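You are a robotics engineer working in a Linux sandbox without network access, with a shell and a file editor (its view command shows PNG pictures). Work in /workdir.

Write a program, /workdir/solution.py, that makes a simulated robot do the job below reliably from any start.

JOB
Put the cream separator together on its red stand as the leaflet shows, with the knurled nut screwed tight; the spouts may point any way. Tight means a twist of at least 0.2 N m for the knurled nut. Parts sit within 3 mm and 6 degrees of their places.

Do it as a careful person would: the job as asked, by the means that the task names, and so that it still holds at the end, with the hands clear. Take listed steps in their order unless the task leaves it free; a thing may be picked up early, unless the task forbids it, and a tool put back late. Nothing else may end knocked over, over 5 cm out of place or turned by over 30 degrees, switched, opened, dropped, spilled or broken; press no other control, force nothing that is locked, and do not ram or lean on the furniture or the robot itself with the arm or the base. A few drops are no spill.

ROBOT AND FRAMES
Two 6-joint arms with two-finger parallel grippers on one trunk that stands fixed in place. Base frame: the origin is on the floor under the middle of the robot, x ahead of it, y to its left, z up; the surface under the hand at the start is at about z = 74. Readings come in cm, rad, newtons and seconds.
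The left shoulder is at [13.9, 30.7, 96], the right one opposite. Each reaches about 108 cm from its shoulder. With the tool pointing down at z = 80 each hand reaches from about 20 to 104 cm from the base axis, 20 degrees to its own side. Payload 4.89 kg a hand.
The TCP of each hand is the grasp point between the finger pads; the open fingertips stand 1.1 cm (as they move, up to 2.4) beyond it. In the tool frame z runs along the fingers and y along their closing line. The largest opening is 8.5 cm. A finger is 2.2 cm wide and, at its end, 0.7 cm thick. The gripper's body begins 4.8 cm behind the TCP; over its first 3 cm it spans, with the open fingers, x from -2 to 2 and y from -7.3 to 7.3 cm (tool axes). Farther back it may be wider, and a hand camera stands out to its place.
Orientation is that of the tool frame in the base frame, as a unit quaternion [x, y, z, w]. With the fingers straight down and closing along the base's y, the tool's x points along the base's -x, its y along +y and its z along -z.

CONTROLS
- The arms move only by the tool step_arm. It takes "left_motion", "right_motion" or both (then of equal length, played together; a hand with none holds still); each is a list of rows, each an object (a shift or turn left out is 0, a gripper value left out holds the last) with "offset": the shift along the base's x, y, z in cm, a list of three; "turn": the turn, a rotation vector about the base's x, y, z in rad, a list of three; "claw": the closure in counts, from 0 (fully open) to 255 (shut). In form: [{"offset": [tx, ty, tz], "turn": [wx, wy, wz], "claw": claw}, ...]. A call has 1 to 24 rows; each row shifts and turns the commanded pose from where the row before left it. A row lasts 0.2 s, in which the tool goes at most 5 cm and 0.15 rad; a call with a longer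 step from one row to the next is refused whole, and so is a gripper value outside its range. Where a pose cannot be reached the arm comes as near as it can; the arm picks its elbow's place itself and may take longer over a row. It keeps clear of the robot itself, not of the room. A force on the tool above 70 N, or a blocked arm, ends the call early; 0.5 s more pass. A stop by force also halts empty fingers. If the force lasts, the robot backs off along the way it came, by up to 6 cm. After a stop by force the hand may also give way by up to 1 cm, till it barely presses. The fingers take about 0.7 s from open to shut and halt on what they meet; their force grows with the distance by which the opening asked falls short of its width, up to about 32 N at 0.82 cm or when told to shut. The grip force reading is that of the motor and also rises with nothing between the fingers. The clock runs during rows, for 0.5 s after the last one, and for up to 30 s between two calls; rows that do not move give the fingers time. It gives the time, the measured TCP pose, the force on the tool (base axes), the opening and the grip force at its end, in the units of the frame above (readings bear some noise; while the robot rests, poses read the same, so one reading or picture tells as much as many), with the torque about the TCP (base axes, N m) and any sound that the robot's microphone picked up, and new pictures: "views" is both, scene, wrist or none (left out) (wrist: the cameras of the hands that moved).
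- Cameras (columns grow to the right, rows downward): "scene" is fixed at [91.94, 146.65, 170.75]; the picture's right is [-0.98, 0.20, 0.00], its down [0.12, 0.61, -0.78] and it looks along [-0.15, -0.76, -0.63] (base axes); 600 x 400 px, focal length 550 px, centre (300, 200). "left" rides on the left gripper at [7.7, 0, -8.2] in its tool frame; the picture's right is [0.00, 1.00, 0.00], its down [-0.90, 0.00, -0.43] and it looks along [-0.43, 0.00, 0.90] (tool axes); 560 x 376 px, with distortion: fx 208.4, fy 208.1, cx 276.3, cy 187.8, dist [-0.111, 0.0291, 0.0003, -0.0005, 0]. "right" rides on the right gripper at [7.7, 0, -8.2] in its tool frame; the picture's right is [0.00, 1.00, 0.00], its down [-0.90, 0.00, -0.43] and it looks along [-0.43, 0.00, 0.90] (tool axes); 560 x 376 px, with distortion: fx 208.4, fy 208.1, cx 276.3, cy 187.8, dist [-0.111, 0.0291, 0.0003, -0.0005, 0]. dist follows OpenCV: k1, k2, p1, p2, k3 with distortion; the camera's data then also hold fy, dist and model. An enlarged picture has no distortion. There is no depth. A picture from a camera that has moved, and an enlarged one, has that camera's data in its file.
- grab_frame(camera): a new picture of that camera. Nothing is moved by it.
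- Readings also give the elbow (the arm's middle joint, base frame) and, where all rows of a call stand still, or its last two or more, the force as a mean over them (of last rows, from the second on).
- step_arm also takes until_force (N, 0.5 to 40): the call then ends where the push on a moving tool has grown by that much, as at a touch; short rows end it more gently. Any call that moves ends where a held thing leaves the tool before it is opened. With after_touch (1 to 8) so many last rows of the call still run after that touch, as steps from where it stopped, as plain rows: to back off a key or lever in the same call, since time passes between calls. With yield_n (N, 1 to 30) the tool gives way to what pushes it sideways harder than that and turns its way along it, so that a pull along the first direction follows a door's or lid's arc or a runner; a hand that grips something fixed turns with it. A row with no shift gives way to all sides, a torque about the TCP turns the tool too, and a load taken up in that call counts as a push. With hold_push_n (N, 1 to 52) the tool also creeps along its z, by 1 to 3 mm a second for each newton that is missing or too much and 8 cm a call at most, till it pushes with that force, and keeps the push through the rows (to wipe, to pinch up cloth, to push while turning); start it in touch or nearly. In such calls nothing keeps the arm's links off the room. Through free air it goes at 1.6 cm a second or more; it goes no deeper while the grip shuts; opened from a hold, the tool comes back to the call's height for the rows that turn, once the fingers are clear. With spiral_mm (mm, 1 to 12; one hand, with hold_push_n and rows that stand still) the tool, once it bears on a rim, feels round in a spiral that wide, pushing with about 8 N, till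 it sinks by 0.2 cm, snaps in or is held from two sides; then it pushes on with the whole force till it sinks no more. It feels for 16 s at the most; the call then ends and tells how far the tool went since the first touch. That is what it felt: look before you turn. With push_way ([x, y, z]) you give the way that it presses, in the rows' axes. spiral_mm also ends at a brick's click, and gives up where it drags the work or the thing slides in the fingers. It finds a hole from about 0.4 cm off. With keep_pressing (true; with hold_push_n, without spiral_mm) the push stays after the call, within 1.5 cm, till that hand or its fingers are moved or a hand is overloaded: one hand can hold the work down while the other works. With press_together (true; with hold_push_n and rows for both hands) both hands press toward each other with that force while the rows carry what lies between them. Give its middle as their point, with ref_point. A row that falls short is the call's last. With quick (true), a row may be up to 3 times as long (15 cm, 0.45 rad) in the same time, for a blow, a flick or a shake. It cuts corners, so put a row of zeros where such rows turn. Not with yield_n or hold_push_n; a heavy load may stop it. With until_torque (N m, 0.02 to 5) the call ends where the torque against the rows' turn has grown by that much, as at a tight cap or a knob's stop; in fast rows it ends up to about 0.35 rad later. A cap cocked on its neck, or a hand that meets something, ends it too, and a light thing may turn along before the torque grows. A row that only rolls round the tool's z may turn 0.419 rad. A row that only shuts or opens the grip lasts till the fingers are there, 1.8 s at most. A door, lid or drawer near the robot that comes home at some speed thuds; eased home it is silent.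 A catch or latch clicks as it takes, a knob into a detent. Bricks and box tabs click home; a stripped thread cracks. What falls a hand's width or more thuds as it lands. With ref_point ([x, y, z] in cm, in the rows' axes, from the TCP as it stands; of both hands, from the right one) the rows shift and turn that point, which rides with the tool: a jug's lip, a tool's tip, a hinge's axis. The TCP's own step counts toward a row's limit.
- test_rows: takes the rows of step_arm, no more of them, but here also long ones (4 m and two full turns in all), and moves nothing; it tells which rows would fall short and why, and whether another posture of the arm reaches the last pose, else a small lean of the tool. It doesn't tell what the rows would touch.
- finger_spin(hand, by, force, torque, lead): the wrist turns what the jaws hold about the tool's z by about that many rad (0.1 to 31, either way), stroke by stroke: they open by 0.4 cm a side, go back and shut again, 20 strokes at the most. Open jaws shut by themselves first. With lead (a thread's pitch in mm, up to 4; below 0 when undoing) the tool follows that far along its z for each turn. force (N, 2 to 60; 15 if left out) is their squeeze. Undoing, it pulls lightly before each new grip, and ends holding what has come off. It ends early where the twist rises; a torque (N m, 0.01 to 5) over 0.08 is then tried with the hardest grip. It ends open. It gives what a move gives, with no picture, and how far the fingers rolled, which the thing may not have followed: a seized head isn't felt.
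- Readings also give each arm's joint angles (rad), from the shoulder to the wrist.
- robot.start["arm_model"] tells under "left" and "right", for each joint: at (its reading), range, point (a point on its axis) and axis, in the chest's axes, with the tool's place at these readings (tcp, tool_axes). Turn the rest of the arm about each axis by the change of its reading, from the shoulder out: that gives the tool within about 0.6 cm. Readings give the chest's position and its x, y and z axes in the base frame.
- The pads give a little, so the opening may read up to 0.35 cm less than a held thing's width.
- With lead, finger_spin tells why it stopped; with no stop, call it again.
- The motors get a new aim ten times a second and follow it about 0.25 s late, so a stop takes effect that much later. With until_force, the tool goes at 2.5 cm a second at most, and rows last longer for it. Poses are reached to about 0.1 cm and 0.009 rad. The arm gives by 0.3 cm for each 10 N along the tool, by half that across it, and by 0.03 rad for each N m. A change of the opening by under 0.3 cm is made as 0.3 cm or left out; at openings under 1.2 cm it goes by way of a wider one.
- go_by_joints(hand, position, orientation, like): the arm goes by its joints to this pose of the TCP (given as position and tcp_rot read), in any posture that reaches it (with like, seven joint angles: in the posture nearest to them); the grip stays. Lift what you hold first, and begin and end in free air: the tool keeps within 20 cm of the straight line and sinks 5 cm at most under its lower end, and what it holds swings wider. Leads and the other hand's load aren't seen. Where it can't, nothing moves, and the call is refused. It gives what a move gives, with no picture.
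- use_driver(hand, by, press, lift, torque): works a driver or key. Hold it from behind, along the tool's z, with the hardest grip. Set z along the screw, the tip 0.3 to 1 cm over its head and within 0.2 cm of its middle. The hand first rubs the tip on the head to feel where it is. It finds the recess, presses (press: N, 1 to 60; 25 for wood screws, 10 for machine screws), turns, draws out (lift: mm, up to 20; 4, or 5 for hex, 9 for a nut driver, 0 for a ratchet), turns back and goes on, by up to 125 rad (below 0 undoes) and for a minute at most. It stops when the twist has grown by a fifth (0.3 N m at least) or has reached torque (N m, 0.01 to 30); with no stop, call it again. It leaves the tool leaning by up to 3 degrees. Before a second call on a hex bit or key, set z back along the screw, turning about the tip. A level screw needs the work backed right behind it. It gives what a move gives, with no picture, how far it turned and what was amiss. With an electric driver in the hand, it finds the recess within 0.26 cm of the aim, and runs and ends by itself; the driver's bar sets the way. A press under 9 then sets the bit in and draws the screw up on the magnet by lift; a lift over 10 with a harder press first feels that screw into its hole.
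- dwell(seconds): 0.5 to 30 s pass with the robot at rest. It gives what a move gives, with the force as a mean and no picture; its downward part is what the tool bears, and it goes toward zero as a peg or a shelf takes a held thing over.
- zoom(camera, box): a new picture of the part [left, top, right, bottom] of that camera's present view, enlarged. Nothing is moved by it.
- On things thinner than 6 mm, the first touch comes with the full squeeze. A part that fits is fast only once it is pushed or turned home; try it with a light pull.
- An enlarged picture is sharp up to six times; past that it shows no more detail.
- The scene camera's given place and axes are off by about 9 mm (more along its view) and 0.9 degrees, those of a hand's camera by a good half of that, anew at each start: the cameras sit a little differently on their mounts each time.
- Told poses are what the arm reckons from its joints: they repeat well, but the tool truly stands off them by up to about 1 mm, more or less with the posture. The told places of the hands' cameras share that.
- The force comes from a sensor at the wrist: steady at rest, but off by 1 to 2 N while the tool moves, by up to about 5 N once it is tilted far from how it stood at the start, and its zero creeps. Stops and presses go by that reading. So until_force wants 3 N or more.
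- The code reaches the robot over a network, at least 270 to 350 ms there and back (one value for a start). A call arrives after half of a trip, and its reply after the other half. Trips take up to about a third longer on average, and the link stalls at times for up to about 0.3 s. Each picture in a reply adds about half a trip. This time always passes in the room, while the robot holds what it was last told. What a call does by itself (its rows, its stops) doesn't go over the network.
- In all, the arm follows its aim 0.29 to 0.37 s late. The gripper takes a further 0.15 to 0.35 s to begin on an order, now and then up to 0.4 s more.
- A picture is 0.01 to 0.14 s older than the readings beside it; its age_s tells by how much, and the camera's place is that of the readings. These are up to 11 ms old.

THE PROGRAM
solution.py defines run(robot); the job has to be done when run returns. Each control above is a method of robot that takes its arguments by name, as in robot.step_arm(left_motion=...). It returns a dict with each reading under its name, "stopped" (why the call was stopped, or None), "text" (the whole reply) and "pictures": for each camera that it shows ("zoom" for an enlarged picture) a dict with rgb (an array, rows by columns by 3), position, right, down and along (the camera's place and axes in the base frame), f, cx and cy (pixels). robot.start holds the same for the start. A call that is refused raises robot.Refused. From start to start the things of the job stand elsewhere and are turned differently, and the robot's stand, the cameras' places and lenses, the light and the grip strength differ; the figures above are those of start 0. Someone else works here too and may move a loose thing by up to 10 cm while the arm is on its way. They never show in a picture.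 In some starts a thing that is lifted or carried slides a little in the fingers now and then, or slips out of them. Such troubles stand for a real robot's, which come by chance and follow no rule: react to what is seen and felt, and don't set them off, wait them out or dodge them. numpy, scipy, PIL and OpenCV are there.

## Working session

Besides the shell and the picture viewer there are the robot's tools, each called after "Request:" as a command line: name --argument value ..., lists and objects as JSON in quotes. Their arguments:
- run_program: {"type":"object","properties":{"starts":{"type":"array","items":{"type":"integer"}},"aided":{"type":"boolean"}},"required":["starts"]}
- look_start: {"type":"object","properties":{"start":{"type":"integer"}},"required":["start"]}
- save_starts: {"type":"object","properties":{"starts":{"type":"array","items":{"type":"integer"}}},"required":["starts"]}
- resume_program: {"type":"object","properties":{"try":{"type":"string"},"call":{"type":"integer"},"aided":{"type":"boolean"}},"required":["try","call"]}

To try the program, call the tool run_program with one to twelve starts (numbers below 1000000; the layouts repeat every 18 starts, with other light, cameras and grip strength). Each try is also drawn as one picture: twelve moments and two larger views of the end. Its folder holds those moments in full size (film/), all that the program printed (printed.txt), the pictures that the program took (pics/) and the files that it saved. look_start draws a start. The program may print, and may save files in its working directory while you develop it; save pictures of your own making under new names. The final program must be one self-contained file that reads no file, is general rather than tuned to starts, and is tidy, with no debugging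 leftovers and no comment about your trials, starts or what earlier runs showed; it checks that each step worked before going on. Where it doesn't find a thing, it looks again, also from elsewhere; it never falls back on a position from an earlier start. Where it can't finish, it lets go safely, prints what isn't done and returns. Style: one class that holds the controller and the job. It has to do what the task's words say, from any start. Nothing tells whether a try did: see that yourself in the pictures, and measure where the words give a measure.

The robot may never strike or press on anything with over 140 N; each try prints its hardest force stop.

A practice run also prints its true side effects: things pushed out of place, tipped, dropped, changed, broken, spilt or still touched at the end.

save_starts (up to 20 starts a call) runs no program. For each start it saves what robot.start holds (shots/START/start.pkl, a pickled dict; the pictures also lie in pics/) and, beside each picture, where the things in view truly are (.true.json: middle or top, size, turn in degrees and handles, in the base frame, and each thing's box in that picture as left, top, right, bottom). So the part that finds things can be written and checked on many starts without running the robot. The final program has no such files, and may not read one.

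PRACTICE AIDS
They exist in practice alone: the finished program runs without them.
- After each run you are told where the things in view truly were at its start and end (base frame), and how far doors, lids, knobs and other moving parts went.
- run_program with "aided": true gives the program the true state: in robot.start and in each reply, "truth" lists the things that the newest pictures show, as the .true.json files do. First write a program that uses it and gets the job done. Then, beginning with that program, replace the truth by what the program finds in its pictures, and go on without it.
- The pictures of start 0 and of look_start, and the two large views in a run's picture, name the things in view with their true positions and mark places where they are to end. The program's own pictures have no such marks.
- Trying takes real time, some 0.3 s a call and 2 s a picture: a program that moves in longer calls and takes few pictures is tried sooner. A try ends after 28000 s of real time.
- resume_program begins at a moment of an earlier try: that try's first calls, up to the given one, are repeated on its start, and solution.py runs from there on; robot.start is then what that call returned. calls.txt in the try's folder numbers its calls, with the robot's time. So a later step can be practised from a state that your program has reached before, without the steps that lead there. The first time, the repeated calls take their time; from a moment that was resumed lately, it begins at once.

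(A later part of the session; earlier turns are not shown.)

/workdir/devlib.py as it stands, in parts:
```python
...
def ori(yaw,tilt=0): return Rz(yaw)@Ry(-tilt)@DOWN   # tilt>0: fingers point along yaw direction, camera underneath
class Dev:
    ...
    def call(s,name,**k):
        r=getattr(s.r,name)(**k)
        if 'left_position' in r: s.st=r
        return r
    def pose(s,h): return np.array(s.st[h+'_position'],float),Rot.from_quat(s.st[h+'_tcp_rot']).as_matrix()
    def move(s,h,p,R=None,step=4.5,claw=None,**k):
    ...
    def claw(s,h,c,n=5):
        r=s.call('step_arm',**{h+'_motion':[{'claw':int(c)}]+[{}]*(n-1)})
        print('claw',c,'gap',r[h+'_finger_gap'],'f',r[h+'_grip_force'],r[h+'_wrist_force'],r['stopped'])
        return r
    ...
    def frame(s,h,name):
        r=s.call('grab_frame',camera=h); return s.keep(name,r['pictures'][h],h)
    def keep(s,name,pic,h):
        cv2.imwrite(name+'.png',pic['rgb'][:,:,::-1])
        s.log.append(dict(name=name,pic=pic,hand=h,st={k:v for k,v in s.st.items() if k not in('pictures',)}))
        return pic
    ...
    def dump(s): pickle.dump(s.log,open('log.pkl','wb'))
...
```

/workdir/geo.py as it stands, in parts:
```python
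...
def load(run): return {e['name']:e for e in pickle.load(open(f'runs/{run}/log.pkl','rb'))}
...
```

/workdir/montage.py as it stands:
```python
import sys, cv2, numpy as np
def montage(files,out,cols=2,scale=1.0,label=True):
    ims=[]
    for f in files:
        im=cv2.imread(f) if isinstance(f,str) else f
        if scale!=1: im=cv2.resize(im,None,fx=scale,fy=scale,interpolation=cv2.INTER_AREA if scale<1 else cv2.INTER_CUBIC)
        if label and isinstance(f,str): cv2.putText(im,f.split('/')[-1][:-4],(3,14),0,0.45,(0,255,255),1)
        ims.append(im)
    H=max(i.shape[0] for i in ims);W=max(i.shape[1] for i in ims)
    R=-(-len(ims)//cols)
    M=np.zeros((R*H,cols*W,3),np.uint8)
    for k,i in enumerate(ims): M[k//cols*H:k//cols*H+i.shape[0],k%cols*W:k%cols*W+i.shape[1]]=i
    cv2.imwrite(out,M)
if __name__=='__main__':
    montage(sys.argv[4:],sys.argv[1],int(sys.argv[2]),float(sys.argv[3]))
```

```bash
cd /workdir
cat > e2.py <<'EOF'
def tip(g):
    s=-0.1028+g/2/5.715; return 1.1+5.715*(np.sqrt(1-s*s)-0.767)
class D2(Dev):
    def go(s,h,p,R=None,**k):
        s.move(h,p,R,**k)
    def scene(s,X,name,hw=50):
        c=s.r.start['pictures']['scene'] if 'scene' in s.r.start.get('pictures',{}) else s.sc
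        q=np.array([c['right'],c['down'],c['along']])@(np.array(X)-c['position']); u=c['cx']+c['f']*q[0]/q[2]; v=c['cy']+c['f']*q[1]/q[2]
        r=s.call('zoom',camera='scene',box=[int(u-hw),int(v-hw*2/3),int(u+hw),int(v+hw*2/3)]); s.keep(name,r['pictures']['zoom'],'scene')
        if 'truth' in r: return r['truth']
def run(robot):
    d=D2(robot); h='left'
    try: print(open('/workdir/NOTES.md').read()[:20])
    except Exception as e: print(e)
    d.move('right',[50,-45,115])
    d.move(h,[55,40,100],ori(0))
    for k in range(3):
        r=d.call('step_arm',left_motion=[{}]*2); print('still',r['left_position'],r['left_tcp_rot'])
    for dx in (0.05,0.05,0.05,0.1,0.1,-0.1,-0.1,-0.15,1,-1,5,-5,0.02,0.02):
        r=d.call('step_arm',left_motion=[{'offset':[dx,0,0]}]); print(dx,r['left_position'],r['left_tcp_rot'],r['time_s'])
    for w in (0.005,0.005,-0.01):
        r=d.call('step_arm',left_motion=[{'turn':[w,0,0]}]); print('w',w,r['left_position'],r['left_tcp_rot'],r['time_s'])
    for c in (20,50,80,110,140,170,200,215,230,255,200,140,80,0):
        r=d.call('step_arm',left_motion=[{'claw':c}]); print(c,r['left_finger_gap'],r['left_grip_force'],r['time_s'])
        if c in (80,200,255): d.frame(h,f'claw{c}')
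    S=np.array([69.69,32.91]); Z=74.1
    # bowl bottom
    B=np.array([57.42,40.14]); zt=Z+6.6+tip(1.6)
    d.move(h,[*B,92],ori(0),claw=120); d.move(h,[*B,zt],ori(0)); d.move(h,[*B,zt],ori(0)); print(d.call('dwell',seconds=1)['left_wrist_force'])
    d.claw(h,255); d.frame(h,'b_grip')
    d.move(h,[*B,zt+12],ori(0)); print(d.call('dwell',seconds=1)['left_wrist_force']); d.frame(h,'b_held')
    d.move(h,[*S,zt+12],ori(0)); d.move(h,[*S,zt+10.8],ori(0)); d.frame(h,'b_over'); d.scene([*S,87],'s_b_over')
    r=d.move(h,[*S,zt+8],ori(0),step=0.3,until_force=6); print(r['text'][:600])
    d.claw(h,120); d.move(h,[*S,102],ori(0),claw=0); print(d.scene([*S,87],'s_b_done'))
    d.dump()
EOF
cat devlib.py e2.py > solution.py
```

```text
(no output)
```

Request:
run_program --starts '[0]' --aided true

```text
start 0: the program ran to its end; ended at 80 s after 58 calls; force stops 0; side effects: none; picture: runs/005_start0/film.png
truly, at the start (base frame, cm): bowl bottom middle [57.4, 40.1, 78.6], turned -145.0 degrees; rubber ring middle [61.5, 5.4, 76.1], turned -134.0 degrees; skimming disc middle [42.2, 26.6, 77.5], turned -135.0 degrees; skimming disc middle [36.2, 20.6, 77.5], turned -135.0 degrees; skimming disc middle [30.2, 14.5, 77.5], turned -135.0 degrees; skimming disc middle [48.2, 20.7, 77.5], turned -135.0 degrees; skimming disc middle [42.2, 14.6, 77.5], turned -135.0 degrees; necked disc middle [36.3, 8.6, 78.2], turned -135.0 degrees; bowl hood middle [62.9, 21.2, 77.6], turned -120.0 degrees; skim milk spout middle [108.9, 44.1, 77.5], turned -140.0 degrees; cream spout middle [85.5, 40.4, 75.6], turned 42.0 degrees; float chamber middle [77.0, 56.8, 76.3], turned -142.0 degrees; float middle [66.0, 44.8, 75.4], turned -146.0 degrees; milk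 tank middle [90.5, 67.5, 77.9], turned -135.0 degrees; tap plug middle [49.9, 0.2, 79.5], turned -109.0 degrees; knurled nut middle [59.0, -7.2, 74.6], turned -169.0 degrees
truly, at the end (base frame, cm): bowl bottom middle [69.7, 32.9, 87.1], turned -145.0 degrees; rubber ring middle [61.5, 5.4, 76.1], turned -134.0 degrees; skimming disc middle [42.2, 26.6, 77.5], turned -135.0 degrees; skimming disc middle [36.2, 20.6, 77.5], turned -135.0 degrees; skimming disc middle [30.2, 14.5, 77.5], turned -135.0 degrees; skimming disc middle [48.2, 20.7, 77.5], turned -135.0 degrees; skimming disc middle [42.2, 14.6, 77.5], turned -135.0 degrees; necked disc middle [36.3, 8.6, 78.2], turned -135.0 degrees; bowl hood middle [62.9, 21.2, 77.6], turned -120.0 degrees; skim milk spout middle [108.9, 44.1, 77.5], turned -140.0 degrees; cream spout middle [85.5, 40.4, 75.6], turned 42.0 degrees; float chamber middle [77.0, 56.8, 76.3], turned -142.0 degrees; float middle [66.0, 44.8, 75.4], turned -146.0 degrees; milk tank middle [90.5, 67.5, 77.9], turned -135.0 degrees; tap plug middle [49.9, 0.2, 79.5], turned -109.0 degrees; knurled nut middle [59.0, -7.2, 74.6], turned -169.0 degrees
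3, 0.9]
right_torque: [-0.05, -0.11, 0.01]
right_finger_gap: 8.52
right_grip_force: 0.2
right_joint angles: [-0.375, -0.169, 0.0, 1.707, 1.538, 1.571, -0.375]
right_elbow: [-0.41, -38.7, 137.91]
l
claw 120 gap 4.49 f 0.0 [0.4, 0.4, 0.2] None
move left [ 69.69  32.91 102.  ] err [ 0.02 -0.03 -0.01] [ 0.    -0.002  0.   ] F [0.2, 0.3, -0.4] t 78.9
[{'name': 'bowl bottom', 'centre': [69.7, 32.9, 87.1], 'size': [7.8, 7.8, 9.3], 'yaw': -145.0, 'tilt': 0, 'foot_top_z': [82.5, 91.8]}, {'name': 'rubber ring', 'centre': [61.5, 5.4, 76.1], 'size': [7.6, 7.6, 0.3], 'yaw': -134.0, 'tilt': 0, 'foot_top_z': [76.0, 76.3]}, {'name': 'skimming disc', 'centre': [42.2, 26.6, 77.5], 'size': [5.8, 5.7, 2.0], 'yaw': -135.0, 'tilt': 0, 'foot_top_z': [76.4, 78.5]}, {'name': 'skimming disc', 'centre': [36.2, 20.6, 77.5], 'size': [5.8, 5.7, 2.0], 'yaw': -135.0, 'tilt': 0, 'foot_top_z': [76.4, 78.5]}, {'name': 'skimming disc', 'centre': [30.2, 14.5, 77.5], 'size': [5.8, 5.7, 2.0], 'yaw': -135.0, 'tilt': 0, 'foot_top_z': [76.4, 78.5]}, {'name': 'skimming disc', 'centre': [48.2, 20.7, 77.5], 'size': [5.8, 5.7, 2.0], 'yaw': -135.0, 'tilt': 0, 'foot_top_z': [76.4, 78.5]}, {'name': 'skimming disc', 'centre': [42.2, 14.6, 77.5], 'size': [5.8, 5.7, 2.0], 'yaw': -135.0, 'tilt': 0, 'foot_top_z': [76.4, 78.5]}, {'name': 'necked disc', 'centre': [36.3, 8.6, 78.2], 'size': [5.8, 5.7, 3.6], 'yaw': -135.0, 'tilt': 0, 'foot_top_z': [76.4, 80.0]}, {'name': 'bowl hood', 'centre': [62.9, 21.2, 77.6], 'size': [7.2, 7.2, 7.2], 'yaw': -120.0, 'tilt': 0, 'foot_top_z': [74.0, 81.2]}, {'name': 'skim milk spout', 'centre': [108.9, 44.1, 77.5], 'size': [17.1, 11.2, 7.1], 'yaw': -140.0, 'tilt': 0, 'foot_top_z': [74.0, 81.1]}, {'name': 'cream spout', 'centre': [85.5, 40.4, 75.6], 'size': [16.1, 11.2, 3.3], 'yaw': 42.0, 'tilt':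 0, 'foot_top_z': [74.0, 77.3]}, {'name': 'float chamber', 'centre': [77.0, 56.8, 76.3], 'size': [11.2, 11.2, 4.7], 'yaw': -142.0, 'tilt': 0, 'foot_top_z': [74.0, 78.7]}, {'name': 'float', 'centre': [66.0, 44.8, 75.4], 'size': [5.6, 5.6, 2.8], 'yaw': -146.0, 'tilt': 0, 'foot_top_z': [74.0, 76.8]}, {'name': 'milk tank', 'centre': [90.5, 67.5, 77.9], 'size': [18.0, 17.5, 7.9], 'yaw': -135.0, 'tilt': 0, 'foot_top_z': [74.0, 81.9]}, {'name': 'tap plug', 'centre': [49.9, 0.2, 79.5], 'size': [1.8, 1.8, 9.5], 'yaw': -109.0, 'tilt': 0, 'foot_top_z': [74.8, 84.3]}, {'name': 'knurled nut', 'centre': [59.0, -7.2, 74.6], 'size': [3.0, 2.9, 1.2], 'yaw': -169.0, 'tilt': 0, 'foot_top_z': [74.0, 75.2]}]
```

```bash
cd /workdir; R=$(ls -d runs/* | tail -1); cut -c1-330 $R/printed.txt; tail -3 $R/calls.txt | cut -c1-200; cd $R; python3 ../../montage.py ../../tmp/a.png 3 1 claw80.png claw255.png b_grip.png b_held.png s_b_over.png s_b_done.png
```

```text
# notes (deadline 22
move right [ 50 -45 115] err [ 0.01  0.03 -0.05] [0.002 0.    0.   ] F [0.2, 0.4, -0.3] t 2.9
move left [ 55  40 100] err [-0.02 -0.02 -0.01] [0.002 0.002 0.   ] F [0.4, 0.5, -0.3] t 4.8
still [54.97, 39.98, 100.0] [0.0, 1.0, 0.0, 0.0]
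still [54.98, 39.98, 100.0] [0.0, 1.0, 0.0, 0.0]
still [54.98, 39.98, 100.0] [0.0, 1.0, 0.0, 0.0]
0.05 [54.98, 39.98, 100.0] [0.0, 1.0, 0.0, 0.0] 10.1
0.05 [55.13, 40.06, 100.0] [0.0, 1.0, 0.0, 0.0] 11.3
0.05 [55.12, 40.06, 100.0] [0.0, 1.0, 0.0, 0.0] 12.4
0.1 [55.22, 40.04, 100.02] [0.0, 1.0, 0.0, 0.0] 13.6
0.1 [55.3, 40.01, 100.01] [0.0, 1.0, 0.0, 0.0] 14.8
-0.1 [55.29, 40.02, 100.02] [0.0, 1.0, 0.0, 0.0] 15.9
-0.1 [55.12, 40.03, 100.02] [0.0, 1.0, 0.0, 0.0] 17.0
-0.15 [55.04, 40.07, 100.03] [0.0, 1.0, 0.0, 0.0] 18.2
1 [56.02, 39.99, 100.02] [0.0, 1.0, 0.0, -0.001] 19.3
-1 [55.02, 39.99, 99.96] [0.0, 1.0, 0.0, 0.0] 20.4
5 [59.97, 40.06, 99.98] [0.0, 1.0, 0.0, -0.002] 21.6
-5 [54.95, 39.99, 100.04] [-0.001, 1.0, 0.0, 0.001] 22.9
0.02 [55.0, 40.02, 99.99] [0.0, 1.0, 0.0, 0.0] 24.0
0.02 [55.0, 40.01, 99.99] [0.0, 1.0, 0.0, 0.0] 25.1
w 0.005 [55.0, 40.01, 99.99] [0.0, 1.0, 0.0, 0.0] 26.3
w 0.005 [54.99, 40.01, 99.99] [0.0, 1.0, 0.004, 0.001] 27.4
w -0.01 [55.02, 39.97, 100.0] [0.0, 1.0, 0.0, 0.0] 28.6
20 7.85 0.0 30.2
50 6.84 0.0 31.7
80 5.83 0.0 33.3
110 4.85 0.0 35.3
140 3.84 0.1 36.9
170 2.83 0.1 38.4
200 1.85 0.0 40.0
215 1.37 0.0 42.0
230 0.89 0.0 43.5
255 0.0 25.8 45.0
200 1.8 0.1 47.1
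140 3.89 0.0 49.3
80 5.88 0.0 50.8
0 8.47 0.1 53.1
move left [57.42 40.14 92.  ] err [-0.02 -0.01 -0.02] [0. 0. 0.] F [0.0, 0.3, 0.5] t 55.1
move left [57.42 40.14 83.13] err [0.05 0.02 0.05] [0.    0.002 0.   ] F [-0.3, 0.1, 0.4] t 56.5
move left [57.42 40.14 83.13] err [ 0.09  0.03 -0.07] [0. 0. 0.] F [-0.3, 0.2, 0.3] t 57.8
[-0.1, 0.4, 0.2]
claw 255 gap 1.61 f 32.1 [-0.2, 0.1, 0.3] None
move left [57.42 40.14 95.13] err [ 0.05 -0.03  0.04] [0.    0.002 0.   ] F [0.1, -0.2, -2.2] t 63.9
[0.2, 0.0, -2.0]
move left [69.69 32.91 95.13] err [0.02 0.06 0.  ] [0. 0. 0.] F [-0.3, 0.4, -1.3] t 68.8
move left [69.69 32.91 93.93] err [ 0.   -0.02  0.  ] [0. 0. 0.] F [-0.3, 0.4, -0.9] t 70.8
STOP stopped in row 10 (left hand): the force on the tool changed by as much as was asked; the commanded pose now lies on the row's line, as far along as the tool got
move left [69.69 32.91 91.13] err [ 0.03 -0.04  0.42] [0. 0. 0.] F [0.1, 0.4, 0.1] t 75.0
time_s: 75.0
left_position: [69.72, 32.87, 91.55]
left_tcp_rot: [0.0, 1.0, 0.0, 0.0]
left_wrist_force: [0.1, 0.4, 0.1]
left_torque: [-0.05, -0.02, 0.01]
left_finger_gap: 1.61
left_grip_force: 31.9
left_joint angles: [-0.068, 0.449, 0.0, 1.616, 2.065, 1.571, -0.066]
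left_elbow: [24.39, 42.49, 134.3]
right_position: [50.06, -44.92, 114.98]
right_tcp_rot: [0.0, 1.0, 0.0, 0.0]
right_wrist_force: [-0.8, 0.3, 0.9]
right_torque: [-0.05, -0.11, 0.01]
right_finger_gap: 8.52
right_grip_force: 0.2
right_joint angles: [-0.375, -0.169, 0.0, 1.707, 1.538, 1.571, -0.375]
right_elbow: [-0.41, -38.7, 137.91]
l
claw 120 gap 4.49 f 0.0 [0.4, 0.4, 0.2] None
move left [ 69.69  32.91 102.  ] err [ 0.02 -0.03 -0.01] [ 0.    -0.002  0.   ] F [0.2, 0.3, -0.4] t 78.9
[{'name': 'bowl bottom', 'centre': [69.7, 32.9, 87.1], 'size': [7.8, 7.8, 9.3], 'yaw': -145.0, 'tilt': 0, 'foot_top_z': [82.5, 91.8]}, {'name': 'rubber ring', 'centre': [61.5, 5.4, 76.1], 'size': [7.6, 7.6, 0.3], 'yaw': -134.0, 'tilt': 0, 'foot_top_z': [76.0, 76.3]}, {'name': 'skimming disc', 'centre': [42.2, 26.6, 77.5], 'size'
56 77.3 s step_arm
57 78.9 s step_arm
58 79.2 s zoom
```

View /workdir/tmp/a.png

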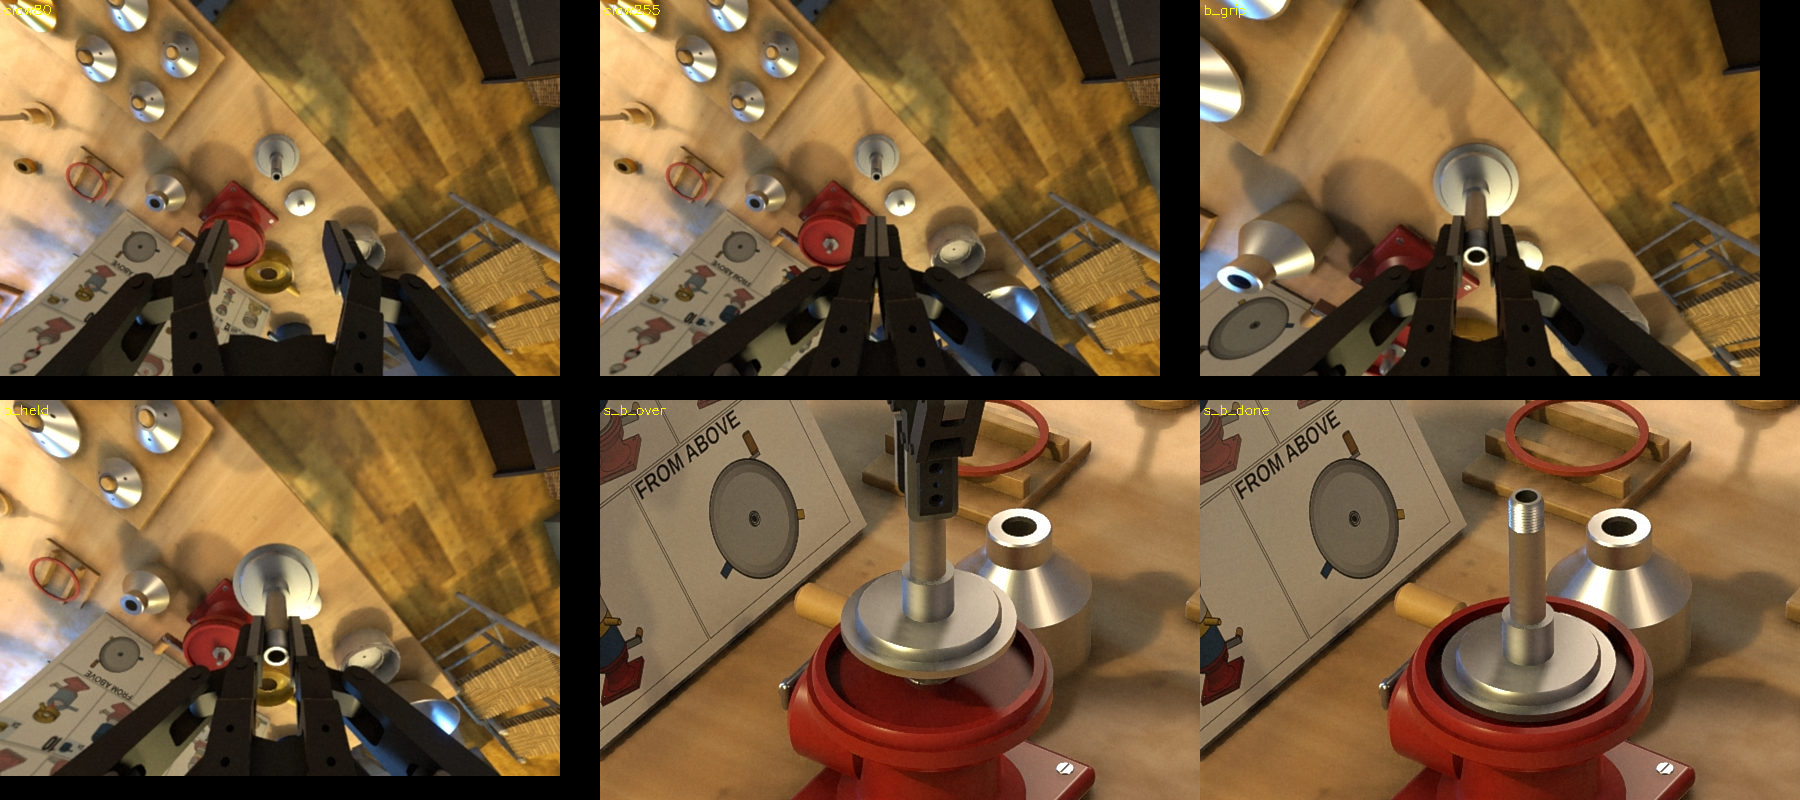

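```bash
cd /workdir
cat >> devlib.py <<'EOF'
def tip(g):
    s=-0.1028+g/2/5.715; return 1.1+5.715*(np.sqrt(1-s*s)-0.767)
def cl(g): return int(np.clip(round(255*(1-g/8.5)),0,255))
class D2(Dev):
    def __init__(s,robot,start=0):
        super().__init__(robot); s.cmd={}; s.sc=pickle.load(open(f'/workdir/shots/{start}/start.pkl','rb'))['pictures']['scene']
    def move(s,h,p,R=None,step=4.5,claw=None,quiet=True,**k):
        p0,R0=s.cmd.get(h) or s.pose(h)
        R=R0 if R is None else R; p=np.array(p,float)
        d=p-p0; w=Rot.from_matrix(R@R0.T).as_rotvec()
        n=int(max(1,np.ceil(np.linalg.norm(d)/step),np.ceil(np.linalg.norm(w)/0.14)))
        rows=[{'offset':(d/n).tolist(),'turn':(w/n).tolist()} for _ in range(n)]
        if claw is not None: rows[0]['claw']=claw
        for i in range(0,n,24):
            r=s.call('step_arm',**{h+'_motion':rows[i:i+24]},**k)
            if r['stopped']: break
        p1,R1=s.pose(h); s.cmd[h]=(p,R)
        if r['stopped']: s.cmd[h]=(p0+d*((p1-p0)@d)/(d@d),R)
        elif np.linalg.norm(p1-p)>0.5: s.cmd[h]=None
        if r['stopped'] or not quiet or s.cmd[h] is None: print('move',np.round(p,2),'err',np.round(p1-p,2),'F',r[h+'_wrist_force'],'gap',r[h+'_finger_gap'],(r['stopped'] or '')[:70])
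        return r
    def scene(s,X,name,hw=50,show=None):
        c=s.sc
        q=np.array([c['right'],c['down'],c['along']])@(np.array(X)-c['position']); u=c['cx']+c['f']*q[0]/q[2]; v=c['cy']+c['f']*q[1]/q[2]
        r=s.call('zoom',camera='scene',box=[int(u-hw),int(v-hw*2/3),int(u+hw),int(v+hw*2/3)]); s.keep(name,r['pictures']['zoom'],'scene')
        if show and 'truth' in r:
            for t in r['truth']:
                if show in t['name'] and np.linalg.norm(np.array(t['centre'][:2])-X[:2])<7: print('  T',name,t['name'],t['centre'],t['size'],t['yaw'],t['tilt'],t['foot_top_z'])
    def weigh(s,h):
        r=s.call('dwell',seconds=1); print('weigh',r[h+'_wrist_force'],r[h+'_torque'],r[h+'_finger_gap'],r[h+'_grip_force'])
EOF
cat > e3.py <<'EOF'
def run(robot):
    d=D2(robot); h='left'
    S=np.array([69.69,32.91]); Z=74.08
    # ring: rails run along yaw ~ -134+90?; close across them
    P=np.array([61.54,5.4,Z+2.15]); 
    for yaw in (np.radians(136),):
        R=ori(yaw-np.pi/1*0-np.radians(90)*0,-0.55)
    R=ori(np.radians(136),-0.55)
    R=ori(np.radians(46+90),-0.55)
    g=np.array([0,0,tip(7.6)-0.45])
    T=P-R@g
    d.move(h,[55,25,104],ori(1.0)); d.move(h,T+[0,0,22],R); d.move(h,T+[0,0,5],R); d.move(h,T,R,step=1,until_force=5,quiet=False); d.frame(h,'r0'); d.scene(P,'r0s')
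    d.claw(h,cl(7.7)); d.claw(h,cl(7.35));d.frame(h,'r1')
    d.move(h,T+[0,0,4],R); d.scene(P+[0,0,4],'r1s',show='ring'); d.move(h,T+[0,0,20],R); d.weigh(h); d.frame(h,'r2')
    Q=np.r_[S,Z+8.5+0.6]-R@g
    d.move(h,Q+[0,0,12],R); d.move(h,Q+[0,0,4],R,step=1,until_force=5,quiet=False); d.frame(h,'r3')
    d.move(h,Q,R,step=0.3,until_force=4,quiet=False); d.scene([*S,86],'r3s',show='ring'); d.frame(h,'r4')
    d.claw(h,cl(8.3)); d.move(h,Q+[0,0,14],R); d.scene([*S,86],'r4s',show='ring')
    R=ori(0); d.move(h,[*S,102],R)
    discs=[(42.2,26.63),(36.2,20.6),(30.2,14.53),(48.22,20.68),(42.24,14.63),(36.28,8.6)]
    for i,D in enumerate(discs):
        R=ori(0); zt=Z+2.55-0.6+tip(5.8)
        d.move(h,[*D,102],R,claw=cl(7.0)); d.move(h,[*D,zt+3],R); d.move(h,[*D,zt],R,step=1,until_force=5); d.claw(h,255)
        d.move(h,[*D,98],R)
        if i==0: d.weigh(h)
        d.frame(h,f'd{i}'); d.move(h,[*S,98],R); d.move(h,[*S,94],R)
        zs=max(Z+8.5+9.3-4.8+0.2-(1.0 if i==0 else 0), Z+8.5+1.45+0.4*i+0.1+tip(5.8))
        d.move(h,[*S,zs],R,step=0.5,until_force=5,quiet=False); d.frame(h,f'dp{i}')
        d.claw(h,cl(7.0)); d.move(h,[*S,102],R); d.scene([*S,86],f'ds{i}',show='disc' if i in(0,5) else None)
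    Hd=(62.92,21.22); zt=Z+5.85+tip(3.2)
    d.move(h,[*Hd,102],R,claw=cl(5.5)); d.move(h,[*Hd,zt+3],R); d.move(h,[*Hd,zt],R,step=1,until_force=5); d.claw(h,255)
    d.move(h,[*Hd,103],R); d.weigh(h); d.frame(h,'h0'); d.move(h,[*S,103],R); d.move(h,[*S,zt+13],R,step=1,until_force=6,quiet=False); d.move(h,[*S,zt+8.5],R,step=0.4,until_force=6,quiet=False)
    d.claw(h,cl(5.5)); d.move(h,[*S,104],R); d.scene([*S,86],'hs',show='hood')
    N=(59.02,-7.18); zt=Z+0.15+tip(3)
    d.move(h,[*N,104],R); d.move(h,[*N,zt+3],R); d.move(h,[*N,zt],R,step=1,until_force=5); d.claw(h,255)
    d.move(h,[*N,100],R); d.weigh(h); d.frame(h,'n0'); d.move(h,[*S,100],R); d.move(h,[*S,zt+18.5],R); d.move(h,[*S,zt+16.3],R,step=0.3,until_force=4,quiet=False)
    d.frame(h,'n1'); d.scene([*S,88],'ns',show='nut')
    d.dump()
EOF
cat devlib.py e3.py > solution.py
```

```text
(no output)
```

Request:
resume_program --try "runs/005_start0" --call 58 --aided true

```text
start 0: the program ran to its end; ended at 322 s after 128 calls; force stops 0; side effects: sep nut is still touched; picture: runs/006_start0/film.png
truly, at the start (base frame, cm): bowl bottom middle [57.4, 40.1, 78.6], turned -145.0 degrees; rubber ring middle [61.5, 5.4, 76.1], turned -134.0 degrees; skimming disc middle [42.2, 26.6, 77.5], turned -135.0 degrees; skimming disc middle [36.2, 20.6, 77.5], turned -135.0 degrees; skimming disc middle [30.2, 14.5, 77.5], turned -135.0 degrees; skimming disc middle [48.2, 20.7, 77.5], turned -135.0 degrees; skimming disc middle [42.2, 14.6, 77.5], turned -135.0 degrees; necked disc middle [36.3, 8.6, 78.2], turned -135.0 degrees; bowl hood middle [62.9, 21.2, 77.6], turned -120.0 degrees; skim milk spout middle [108.9, 44.1, 77.5], turned -140.0 degrees; cream spout middle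 [85.5, 40.4, 75.6], turned 42.0 degrees; float chamber middle [77.0, 56.8, 76.3], turned -142.0 degrees; float middle [66.0, 44.8, 75.4], turned -146.0 degrees; milk tank middle [90.5, 67.5, 77.9], turned -135.0 degrees; tap plug middle [49.9, 0.2, 79.5], turned -109.0 degrees; knurled nut middle [59.0, -7.2, 74.6], turned -169.0 degrees
truly, at the end (base frame, cm): bowl bottom middle [69.6, 32.9, 87.2], turned -145.0 degrees; rubber ring middle [61.5, 5.4, 76.1], turned -134.0 degrees; bowl hood middle [69.6, 32.9, 86.6], turned -120.0 degrees; skim milk spout middle [108.9, 44.1, 77.5], turned -140.0 degrees; cream spout middle [85.5, 40.4, 75.6], turned 42.0 degrees; float chamber middle [77.0, 56.8, 76.3], turned -142.0 degrees; float middle [66.0, 44.8, 75.4], turned -146.0 degrees; milk tank middle [90.5, 67.5, 77.9], turned -135.0 degrees; tap plug middle [49.9, 0.2, 79.5], turned -109.0 degrees; knurled nut middle [69.6, 32.9, 91.9], turned -170.0 degrees; separator leaflet middle [90.1, 17.9, 87.3], turned -136.0 degrees; ring rest middle [61.5, 5.4, 75.0], turned -134.0 degrees; drying board middle [39.2, 17.6, 76.5], turned -135.0 degrees; plug stand middle [49.9, 0.2, 75.4], turned -109.0 degrees
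aw 6 gap 8.33 f 0.1 [0.3, 0.1, 0.1] None
claw 255 gap 5.76 f 31.6 [-0.1, 0.4, 0.4] None
weigh [-0.1, -0.1, -0.6] [0.02, -0.01, 0.0] 5.76 31.3
move [69.69 32.91 86.28] err [-0.01 -0.04  0.67] F [-0.5, 0.2, 1.2] gap 5.76 stopped in row 16 (left hand): the force on the tool changed by as muc
claw 45 gap 7.03 f 0.0 [0.1, 0.1, 0.6] None
  T ds0 skimming disc [69.7, 32.9, 85.0] [5.8, 5.7, 2.0] -129.0 0 [83.9, 86.0]
claw 255 gap 5.76 f 31.6 [-0.5, 0.2, 3.4] None
move [69.69 32.91 87.28] err [ 0.   -0.05 -0.02] F [-0.8, 0.1, 0.5] gap 5.76 
claw 45 gap 7.03 f 0.1 [-0.2, -0.1, 0.5] None
claw 255 gap 5.76 f 31.8 [0.1, 0.3, 0.2] None
move [69.69 32.91 87.28] err [-0.01 -0.05 -0.05] F [0.2, 0.3, 0.3] gap 5.76 
claw 45 gap 7.01 f 0.1 [0.2, 0.4, 0.4] None
claw 255 gap 5.76 f 31.9 [-0.6, 0.3, 3.2] None
move [69.69 32.91 87.28] err [ 0.   -0.05 -0.04] F [-0.2, 0.2, -0.1] gap 5.76 
claw 45 gap 7.03 f 0.1 [-0.3, 0.3, 0.4] None
claw 255 gap 5.76 f 31.6 [0.1, 0.5, 0.1] None
move [69.69 32.91 87.67] err [-0.03 -0.04 -0.01] F [0.4, 0.8, 0.5] gap 5.76 
claw 45 gap 7.03 f 0.1 [0.4, 0.6, 0.2] None
claw 255 gap 5.76 f 31.8 [-0.5, 0.9, 2.9] None
move [69.69 32.91 88.07] err [ 0.01 -0.04 -0.06] F [0.2, 0.0, -0.4] gap 5.76 
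claw 45 gap 7.03 f 0.2 [0.5, 0.2, 0.2] None
  T ds5 skimming disc [69.7, 32.9, 85.0] [5.8, 5.7, 2.0] -129.0 0 [83.9, 86.0]
  T ds5 skimming disc [69.6, 32.9, 85.4] [5.8, 5.7, 2.0] -132.0 0 [84.4, 86.5]
  T ds5 skimming disc [69.7, 32.9, 85.9] [5.8, 5.7, 2.0] -126.0 0 [84.9, 86.9]
  T ds5 skimming disc [69.7, 32.8, 86.4] [5.8, 5.7, 2.0] -134.0 0 [85.4, 87.4]
  T ds5 skimming disc [69.7, 32.9, 86.9] [5.8, 5.7, 2.0] -134.0 0 [85.9, 87.9]
  T ds5 necked disc [69.7, 32.9, 88.1] [5.8, 5.7, 3.6] -134.0 0 [86.4, 89.9]
claw 255 gap 3.17 f 31.8 [0.4, 0.7, 0.6] None
weigh [0.2, 0.6, -1.1] [-0.08, 0.01, -0.01] 3.17 32.0
move [69.69 32.91 95.27] err [-0.01 -0.04 -0.08] F [0.3, 0.5, -0.8] gap 3.17 
move [69.69 32.91 90.77] err [-0.06 -0.03  0.48] F [-0.1, 0.3, 1.4] gap 3.17 stopped in row 12 (left hand): the force on the tool changed by as muc
claw 90 gap 5.52 f 0.0 [0.0, 0.6, 0.5] None
  T hs bowl hood [69.6, 32.9, 86.6] [7.2, 7.2, 7.2] -120.0 0 [83.0, 90.2]
claw 255 gap 2.95 f 31.5 [-0.1, 0.4, 0.6] None
weigh [-0.1, 0.5, -0.7] [-0.07, -0.03, -0.01] 2.95 31.9
move [69.69 32.91 92.89] err [-0.01  0.01  0.94] F [0.2, 0.6, 1.2] gap 2.95 stopped in row 6 (left hand): the force on the tool changed by as much
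  T ns knurled nut [69.6, 32.9, 91.9] [3.0, 2.9, 1.2] -170.0 0 [91.3, 92.5]
```

```bash
cd /workdir; R=$(ls -d runs/* | tail -1); echo $R; cut -c1-200 $R/printed.txt | head -50; tail -1 $R/calls.txt | cut -c1-200; cd $R; python3 ../../montage.py ../../tmp/a.png 4 0.8 r0s.png r1.png r1s.png r3s.png r4.png r4s.png d0.png dp0.png ds0.png ds5.png hs.png ns.png
```

```text
runs/006_start0
move [61.17  5.76 77.08] err [ 0.04 -0.07 -0.05] F [0.5, 0.5, 0.8] gap 8.47 
claw 24 gap 7.68 f 0.1 [0.6, 0.3, 0.5] None
claw 35 gap 7.49 f 0.4 [0.4, 0.5, 0.8] None
  T r1s rubber ring [61.5, 5.4, 76.1] [7.6, 7.6, 0.3] -134.0 0 [76.0, 76.3]
weigh [0.7, 0.5, -0.4] [-0.08, 0.09, -0.08] 7.37 0.0
move [69.32 33.27 88.03] err [-0.04 -0.04 -0.05] F [0.7, -0.1, 0.6] gap 7.37 
move [69.32 33.27 84.03] err [ 0.03 -0.01  0.5 ] F [0.4, 0.2, -1.4] gap 7.44 stopped in row 14 (left hand): the force on the tool changed by as muc
claw 6 gap 8.33 f 0.1 [0.3, 0.1, 0.1] None
claw 255 gap 5.76 f 31.6 [-0.1, 0.4, 0.4] None
weigh [-0.1, -0.1, -0.6] [0.02, -0.01, 0.0] 5.76 31.3
move [69.69 32.91 86.28] err [-0.01 -0.04  0.67] F [-0.5, 0.2, 1.2] gap 5.76 stopped in row 16 (left hand): the force on the tool changed by as muc
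claw 45 gap 7.03 f 0.0 [0.1, 0.1, 0.6] None
  T ds0 skimming disc [69.7, 32.9, 85.0] [5.8, 5.7, 2.0] -129.0 0 [83.9, 86.0]
claw 255 gap 5.76 f 31.6 [-0.5, 0.2, 3.4] None
move [69.69 32.91 87.28] err [ 0.   -0.05 -0.02] F [-0.8, 0.1, 0.5] gap 5.76 
claw 45 gap 7.03 f 0.1 [-0.2, -0.1, 0.5] None
claw 255 gap 5.76 f 31.8 [0.1, 0.3, 0.2] None
move [69.69 32.91 87.28] err [-0.01 -0.05 -0.05] F [0.2, 0.3, 0.3] gap 5.76 
claw 45 gap 7.01 f 0.1 [0.2, 0.4, 0.4] None
claw 255 gap 5.76 f 31.9 [-0.6, 0.3, 3.2] None
move [69.69 32.91 87.28] err [ 0.   -0.05 -0.04] F [-0.2, 0.2, -0.1] gap 5.76 
claw 45 gap 7.03 f 0.1 [-0.3, 0.3, 0.4] None
claw 255 gap 5.76 f 31.6 [0.1, 0.5, 0.1] None
move [69.69 32.91 87.67] err [-0.03 -0.04 -0.01] F [0.4, 0.8, 0.5] gap 5.76 
claw 45 gap 7.03 f 0.1 [0.4, 0.6, 0.2] None
claw 255 gap 5.76 f 31.8 [-0.5, 0.9, 2.9] None
move [69.69 32.91 88.07] err [ 0.01 -0.04 -0.06] F [0.2, 0.0, -0.4] gap 5.76 
claw 45 gap 7.03 f 0.2 [0.5, 0.2, 0.2] None
  T ds5 skimming disc [69.7, 32.9, 85.0] [5.8, 5.7, 2.0] -129.0 0 [83.9, 86.0]
  T ds5 skimming disc [69.6, 32.9, 85.4] [5.8, 5.7, 2.0] -132.0 0 [84.4, 86.5]
  T ds5 skimming disc [69.7, 32.9, 85.9] [5.8, 5.7, 2.0] -126.0 0 [84.9, 86.9]
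  T ds5 skimming disc [69.7, 32.8, 86.4] [5.8, 5.7, 2.0] -134.0 0 [85.4, 87.4]
  T ds5 skimming disc [69.7, 32.9, 86.9] [5.8, 5.7, 2.0] -134.0 0 [85.9, 87.9]
  T ds5 necked disc [69.7, 32.9, 88.1] [5.8, 5.7, 3.6] -134.0 0 [86.4, 89.9]
claw 255 gap 3.17 f 31.8 [0.4, 0.7, 0.6] None
weigh [0.2, 0.6, -1.1] [-0.08, 0.01, -0.01] 3.17 32.0
move [69.69 32.91 95.27] err [-0.01 -0.04 -0.08] F [0.3, 0.5, -0.8] gap 3.17 
move [69.69 32.91 90.77] err [-0.06 -0.03  0.48] F [-0.1, 0.3, 1.4] gap 3.17 stopped in row 12 (left hand): the force on the tool changed by as muc
claw 90 gap 5.52 f 0.0 [0.0, 0.6, 0.5] None
  T hs bowl hood [69.6, 32.9, 86.6] [7.2, 7.2, 7.2] -120.0 0 [83.0, 90.2]
claw 255 gap 2.95 f 31.5 [-0.1, 0.4, 0.6] None
weigh [-0.1, 0.5, -0.7] [-0.07, -0.03, -0.01] 2.95 31.9
move [69.69 32.91 92.89] err [-0.01  0.01  0.94] F [0.2, 0.6, 1.2] gap 2.95 stopped in row 6 (left hand): the force on the tool changed by as much
  T ns knurled nut [69.6, 32.9, 91.9] [3.0, 2.9, 1.2] -170.0 0 [91.3, 92.5]
186 321.4 s zoom
```

View /workdir/tmp/a.png

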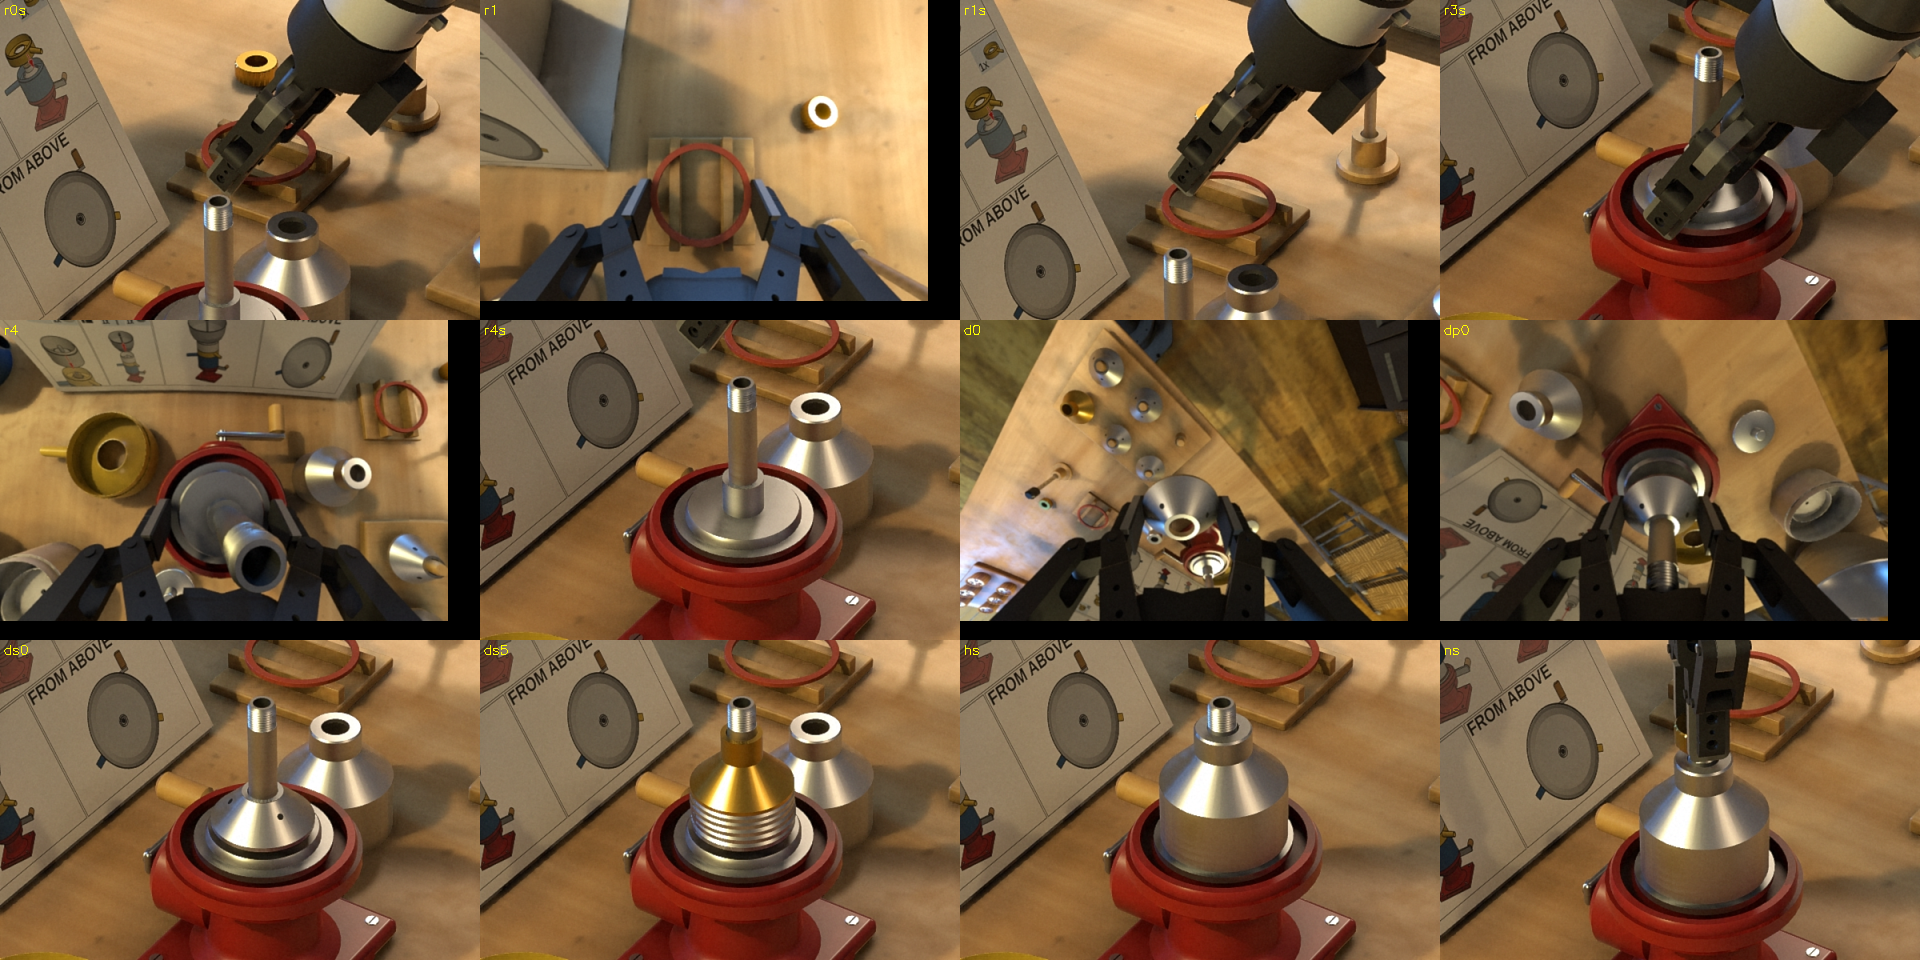

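```bash
cd /workdir
cat > e4.py <<'EOF'
def run(robot):
    d=D2(robot); h='left'; S=np.array([69.69,32.91])
    for i in range(4):
        r=d.call('finger_spin',hand=h,by=[3,8,20,3][i],force=15,torque=0.35,lead=1.5)
        t=r['text']; print([l for l in t.split('\n') if not l.startswith(('right','chest','left_joint','left_elbow'))], [k for k in r if not k.startswith(('left_','right_','chest'))])
        d.scene([*S,88],f'n{i}',show='l',hw=40)
    d.dump(); print(' '*1500)
EOF
cat devlib.py e4.py > solution.py
```

```text
(no output)
```

Request:
resume_program --try "runs/006_start0" --call 186 --aided true

```text
start 0: the program ran to its end; ended at 459 s after 8 calls; force stops 0; side effects: none; picture: runs/007_start0/film.png
truly, at the start (base frame, cm): bowl bottom middle [57.4, 40.1, 78.6], turned -145.0 degrees; rubber ring middle [61.5, 5.4, 76.1], turned -134.0 degrees; skimming disc middle [42.2, 26.6, 77.5], turned -135.0 degrees; skimming disc middle [36.2, 20.6, 77.5], turned -135.0 degrees; skimming disc middle [30.2, 14.5, 77.5], turned -135.0 degrees; skimming disc middle [48.2, 20.7, 77.5], turned -135.0 degrees; skimming disc middle [42.2, 14.6, 77.5], turned -135.0 degrees; necked disc middle [36.3, 8.6, 78.2], turned -135.0 degrees; bowl hood middle [62.9, 21.2, 77.6], turned -120.0 degrees; skim milk spout middle [108.9, 44.1, 77.5], turned -140.0 degrees; cream spout middle [85.5, 40.4, 75.6], turned 42.0 degrees; float chamber middle [77.0, 56.8, 76.3], turned -142.0 degrees; float middle [66.0, 44.8, 75.4], turned -146.0 degrees; milk tank middle [90.5, 67.5, 77.9], turned -135.0 degrees; tap plug middle [49.9, 0.2, 79.5], turned -109.0 degrees; knurled nut middle [59.0, -7.2, 74.6], turned -169.0 degrees
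truly, at the end (base frame, cm): bowl bottom middle [69.6, 32.9, 87.1], turned 73.0 degrees; rubber ring middle [61.5, 5.4, 76.1], turned -134.0 degrees; skimming disc middle [69.5, 32.9, 86.4], turned 91.0 degrees; bowl hood middle [69.6, 32.9, 86.6], turned 123.0 degrees; skim milk spout middle [108.9, 44.1, 77.5], turned -140.0 degrees; cream spout middle [85.5, 40.4, 75.6], turned 42.0 degrees; float chamber middle [77.0, 56.8, 76.3], turned -142.0 degrees; float middle [66.0, 44.8, 75.4], turned -146.0 degrees; milk tank middle [90.5, 67.5, 77.9], turned -135.0 degrees; tap plug middle [49.9, 0.2, 79.5], turned -109.0 degrees; knurled nut middle [69.6, 32.9, 91.7], turned -72.0 degrees; separator leaflet middle [90.1, 17.9, 87.3], turned -136.0 degrees; ring rest middle [61.5, 5.4, 75.0], turned -134.0 degrees; drying board middle [39.2, 17.6, 76.5], turned -135.0 degrees; plug stand middle [49.9, 0.2, 75.4], turned -109.0 degrees
ft_finger_gap: 4.37', 'left_grip_force: 0.1', 'fingers rolled: 15.708', 'strokes: 6'] ['stopped', 'text', 'time_s', 'fingers rolled', 'strokes', 'truth', 'pictures']
  T n2 bowl bottom [69.7, 32.9, 87.1] [7.8, 7.8, 9.3] -167.0 0 [82.5, 91.8]
  T n2 bowl hood [69.6, 32.9, 86.6] [7.2, 7.2, 7.2] -118.0 0 [83.0, 90.2]
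  T n2 knurled nut [69.7, 32.9, 91.7] [3.0, 2.9, 1.2] 100.0 0 [91.1, 92.3]
['time_s: 458.4', 'left_position: [69.62, 33.0, 93.74]', 'left_tcp_rot: [0.948, 0.317, -0.005, 0.004]', 'left_wrist_force: [-0.1, 0.1, 0.3]', 'left_mean force: [0.37, 0.34, 0.23]', 'left_torque: [-0.01, -0.02, 0.01]', 'left_finger_gap: 4.37', 'left_grip_force: 0.1', 'fingers rolled: 3.002', 'strokes: 3'] ['stopped', 'text', 'time_s', 'fingers rolled', 'strokes', 'truth', 'pictures']
  T n3 bowl bottom [69.6, 32.9, 87.1] [7.8, 7.8, 9.3] 73.0 0 [82.5, 91.8]
  T n3 bowl hood [69.6, 32.9, 86.6] [7.2, 7.2, 7.2] 123.0 0 [83.0, 90.2]
  T n3 knurled nut [69.6, 32.9, 91.7] [3.0, 2.9, 1.2] -72.0 0 [91.1, 92.3]
```

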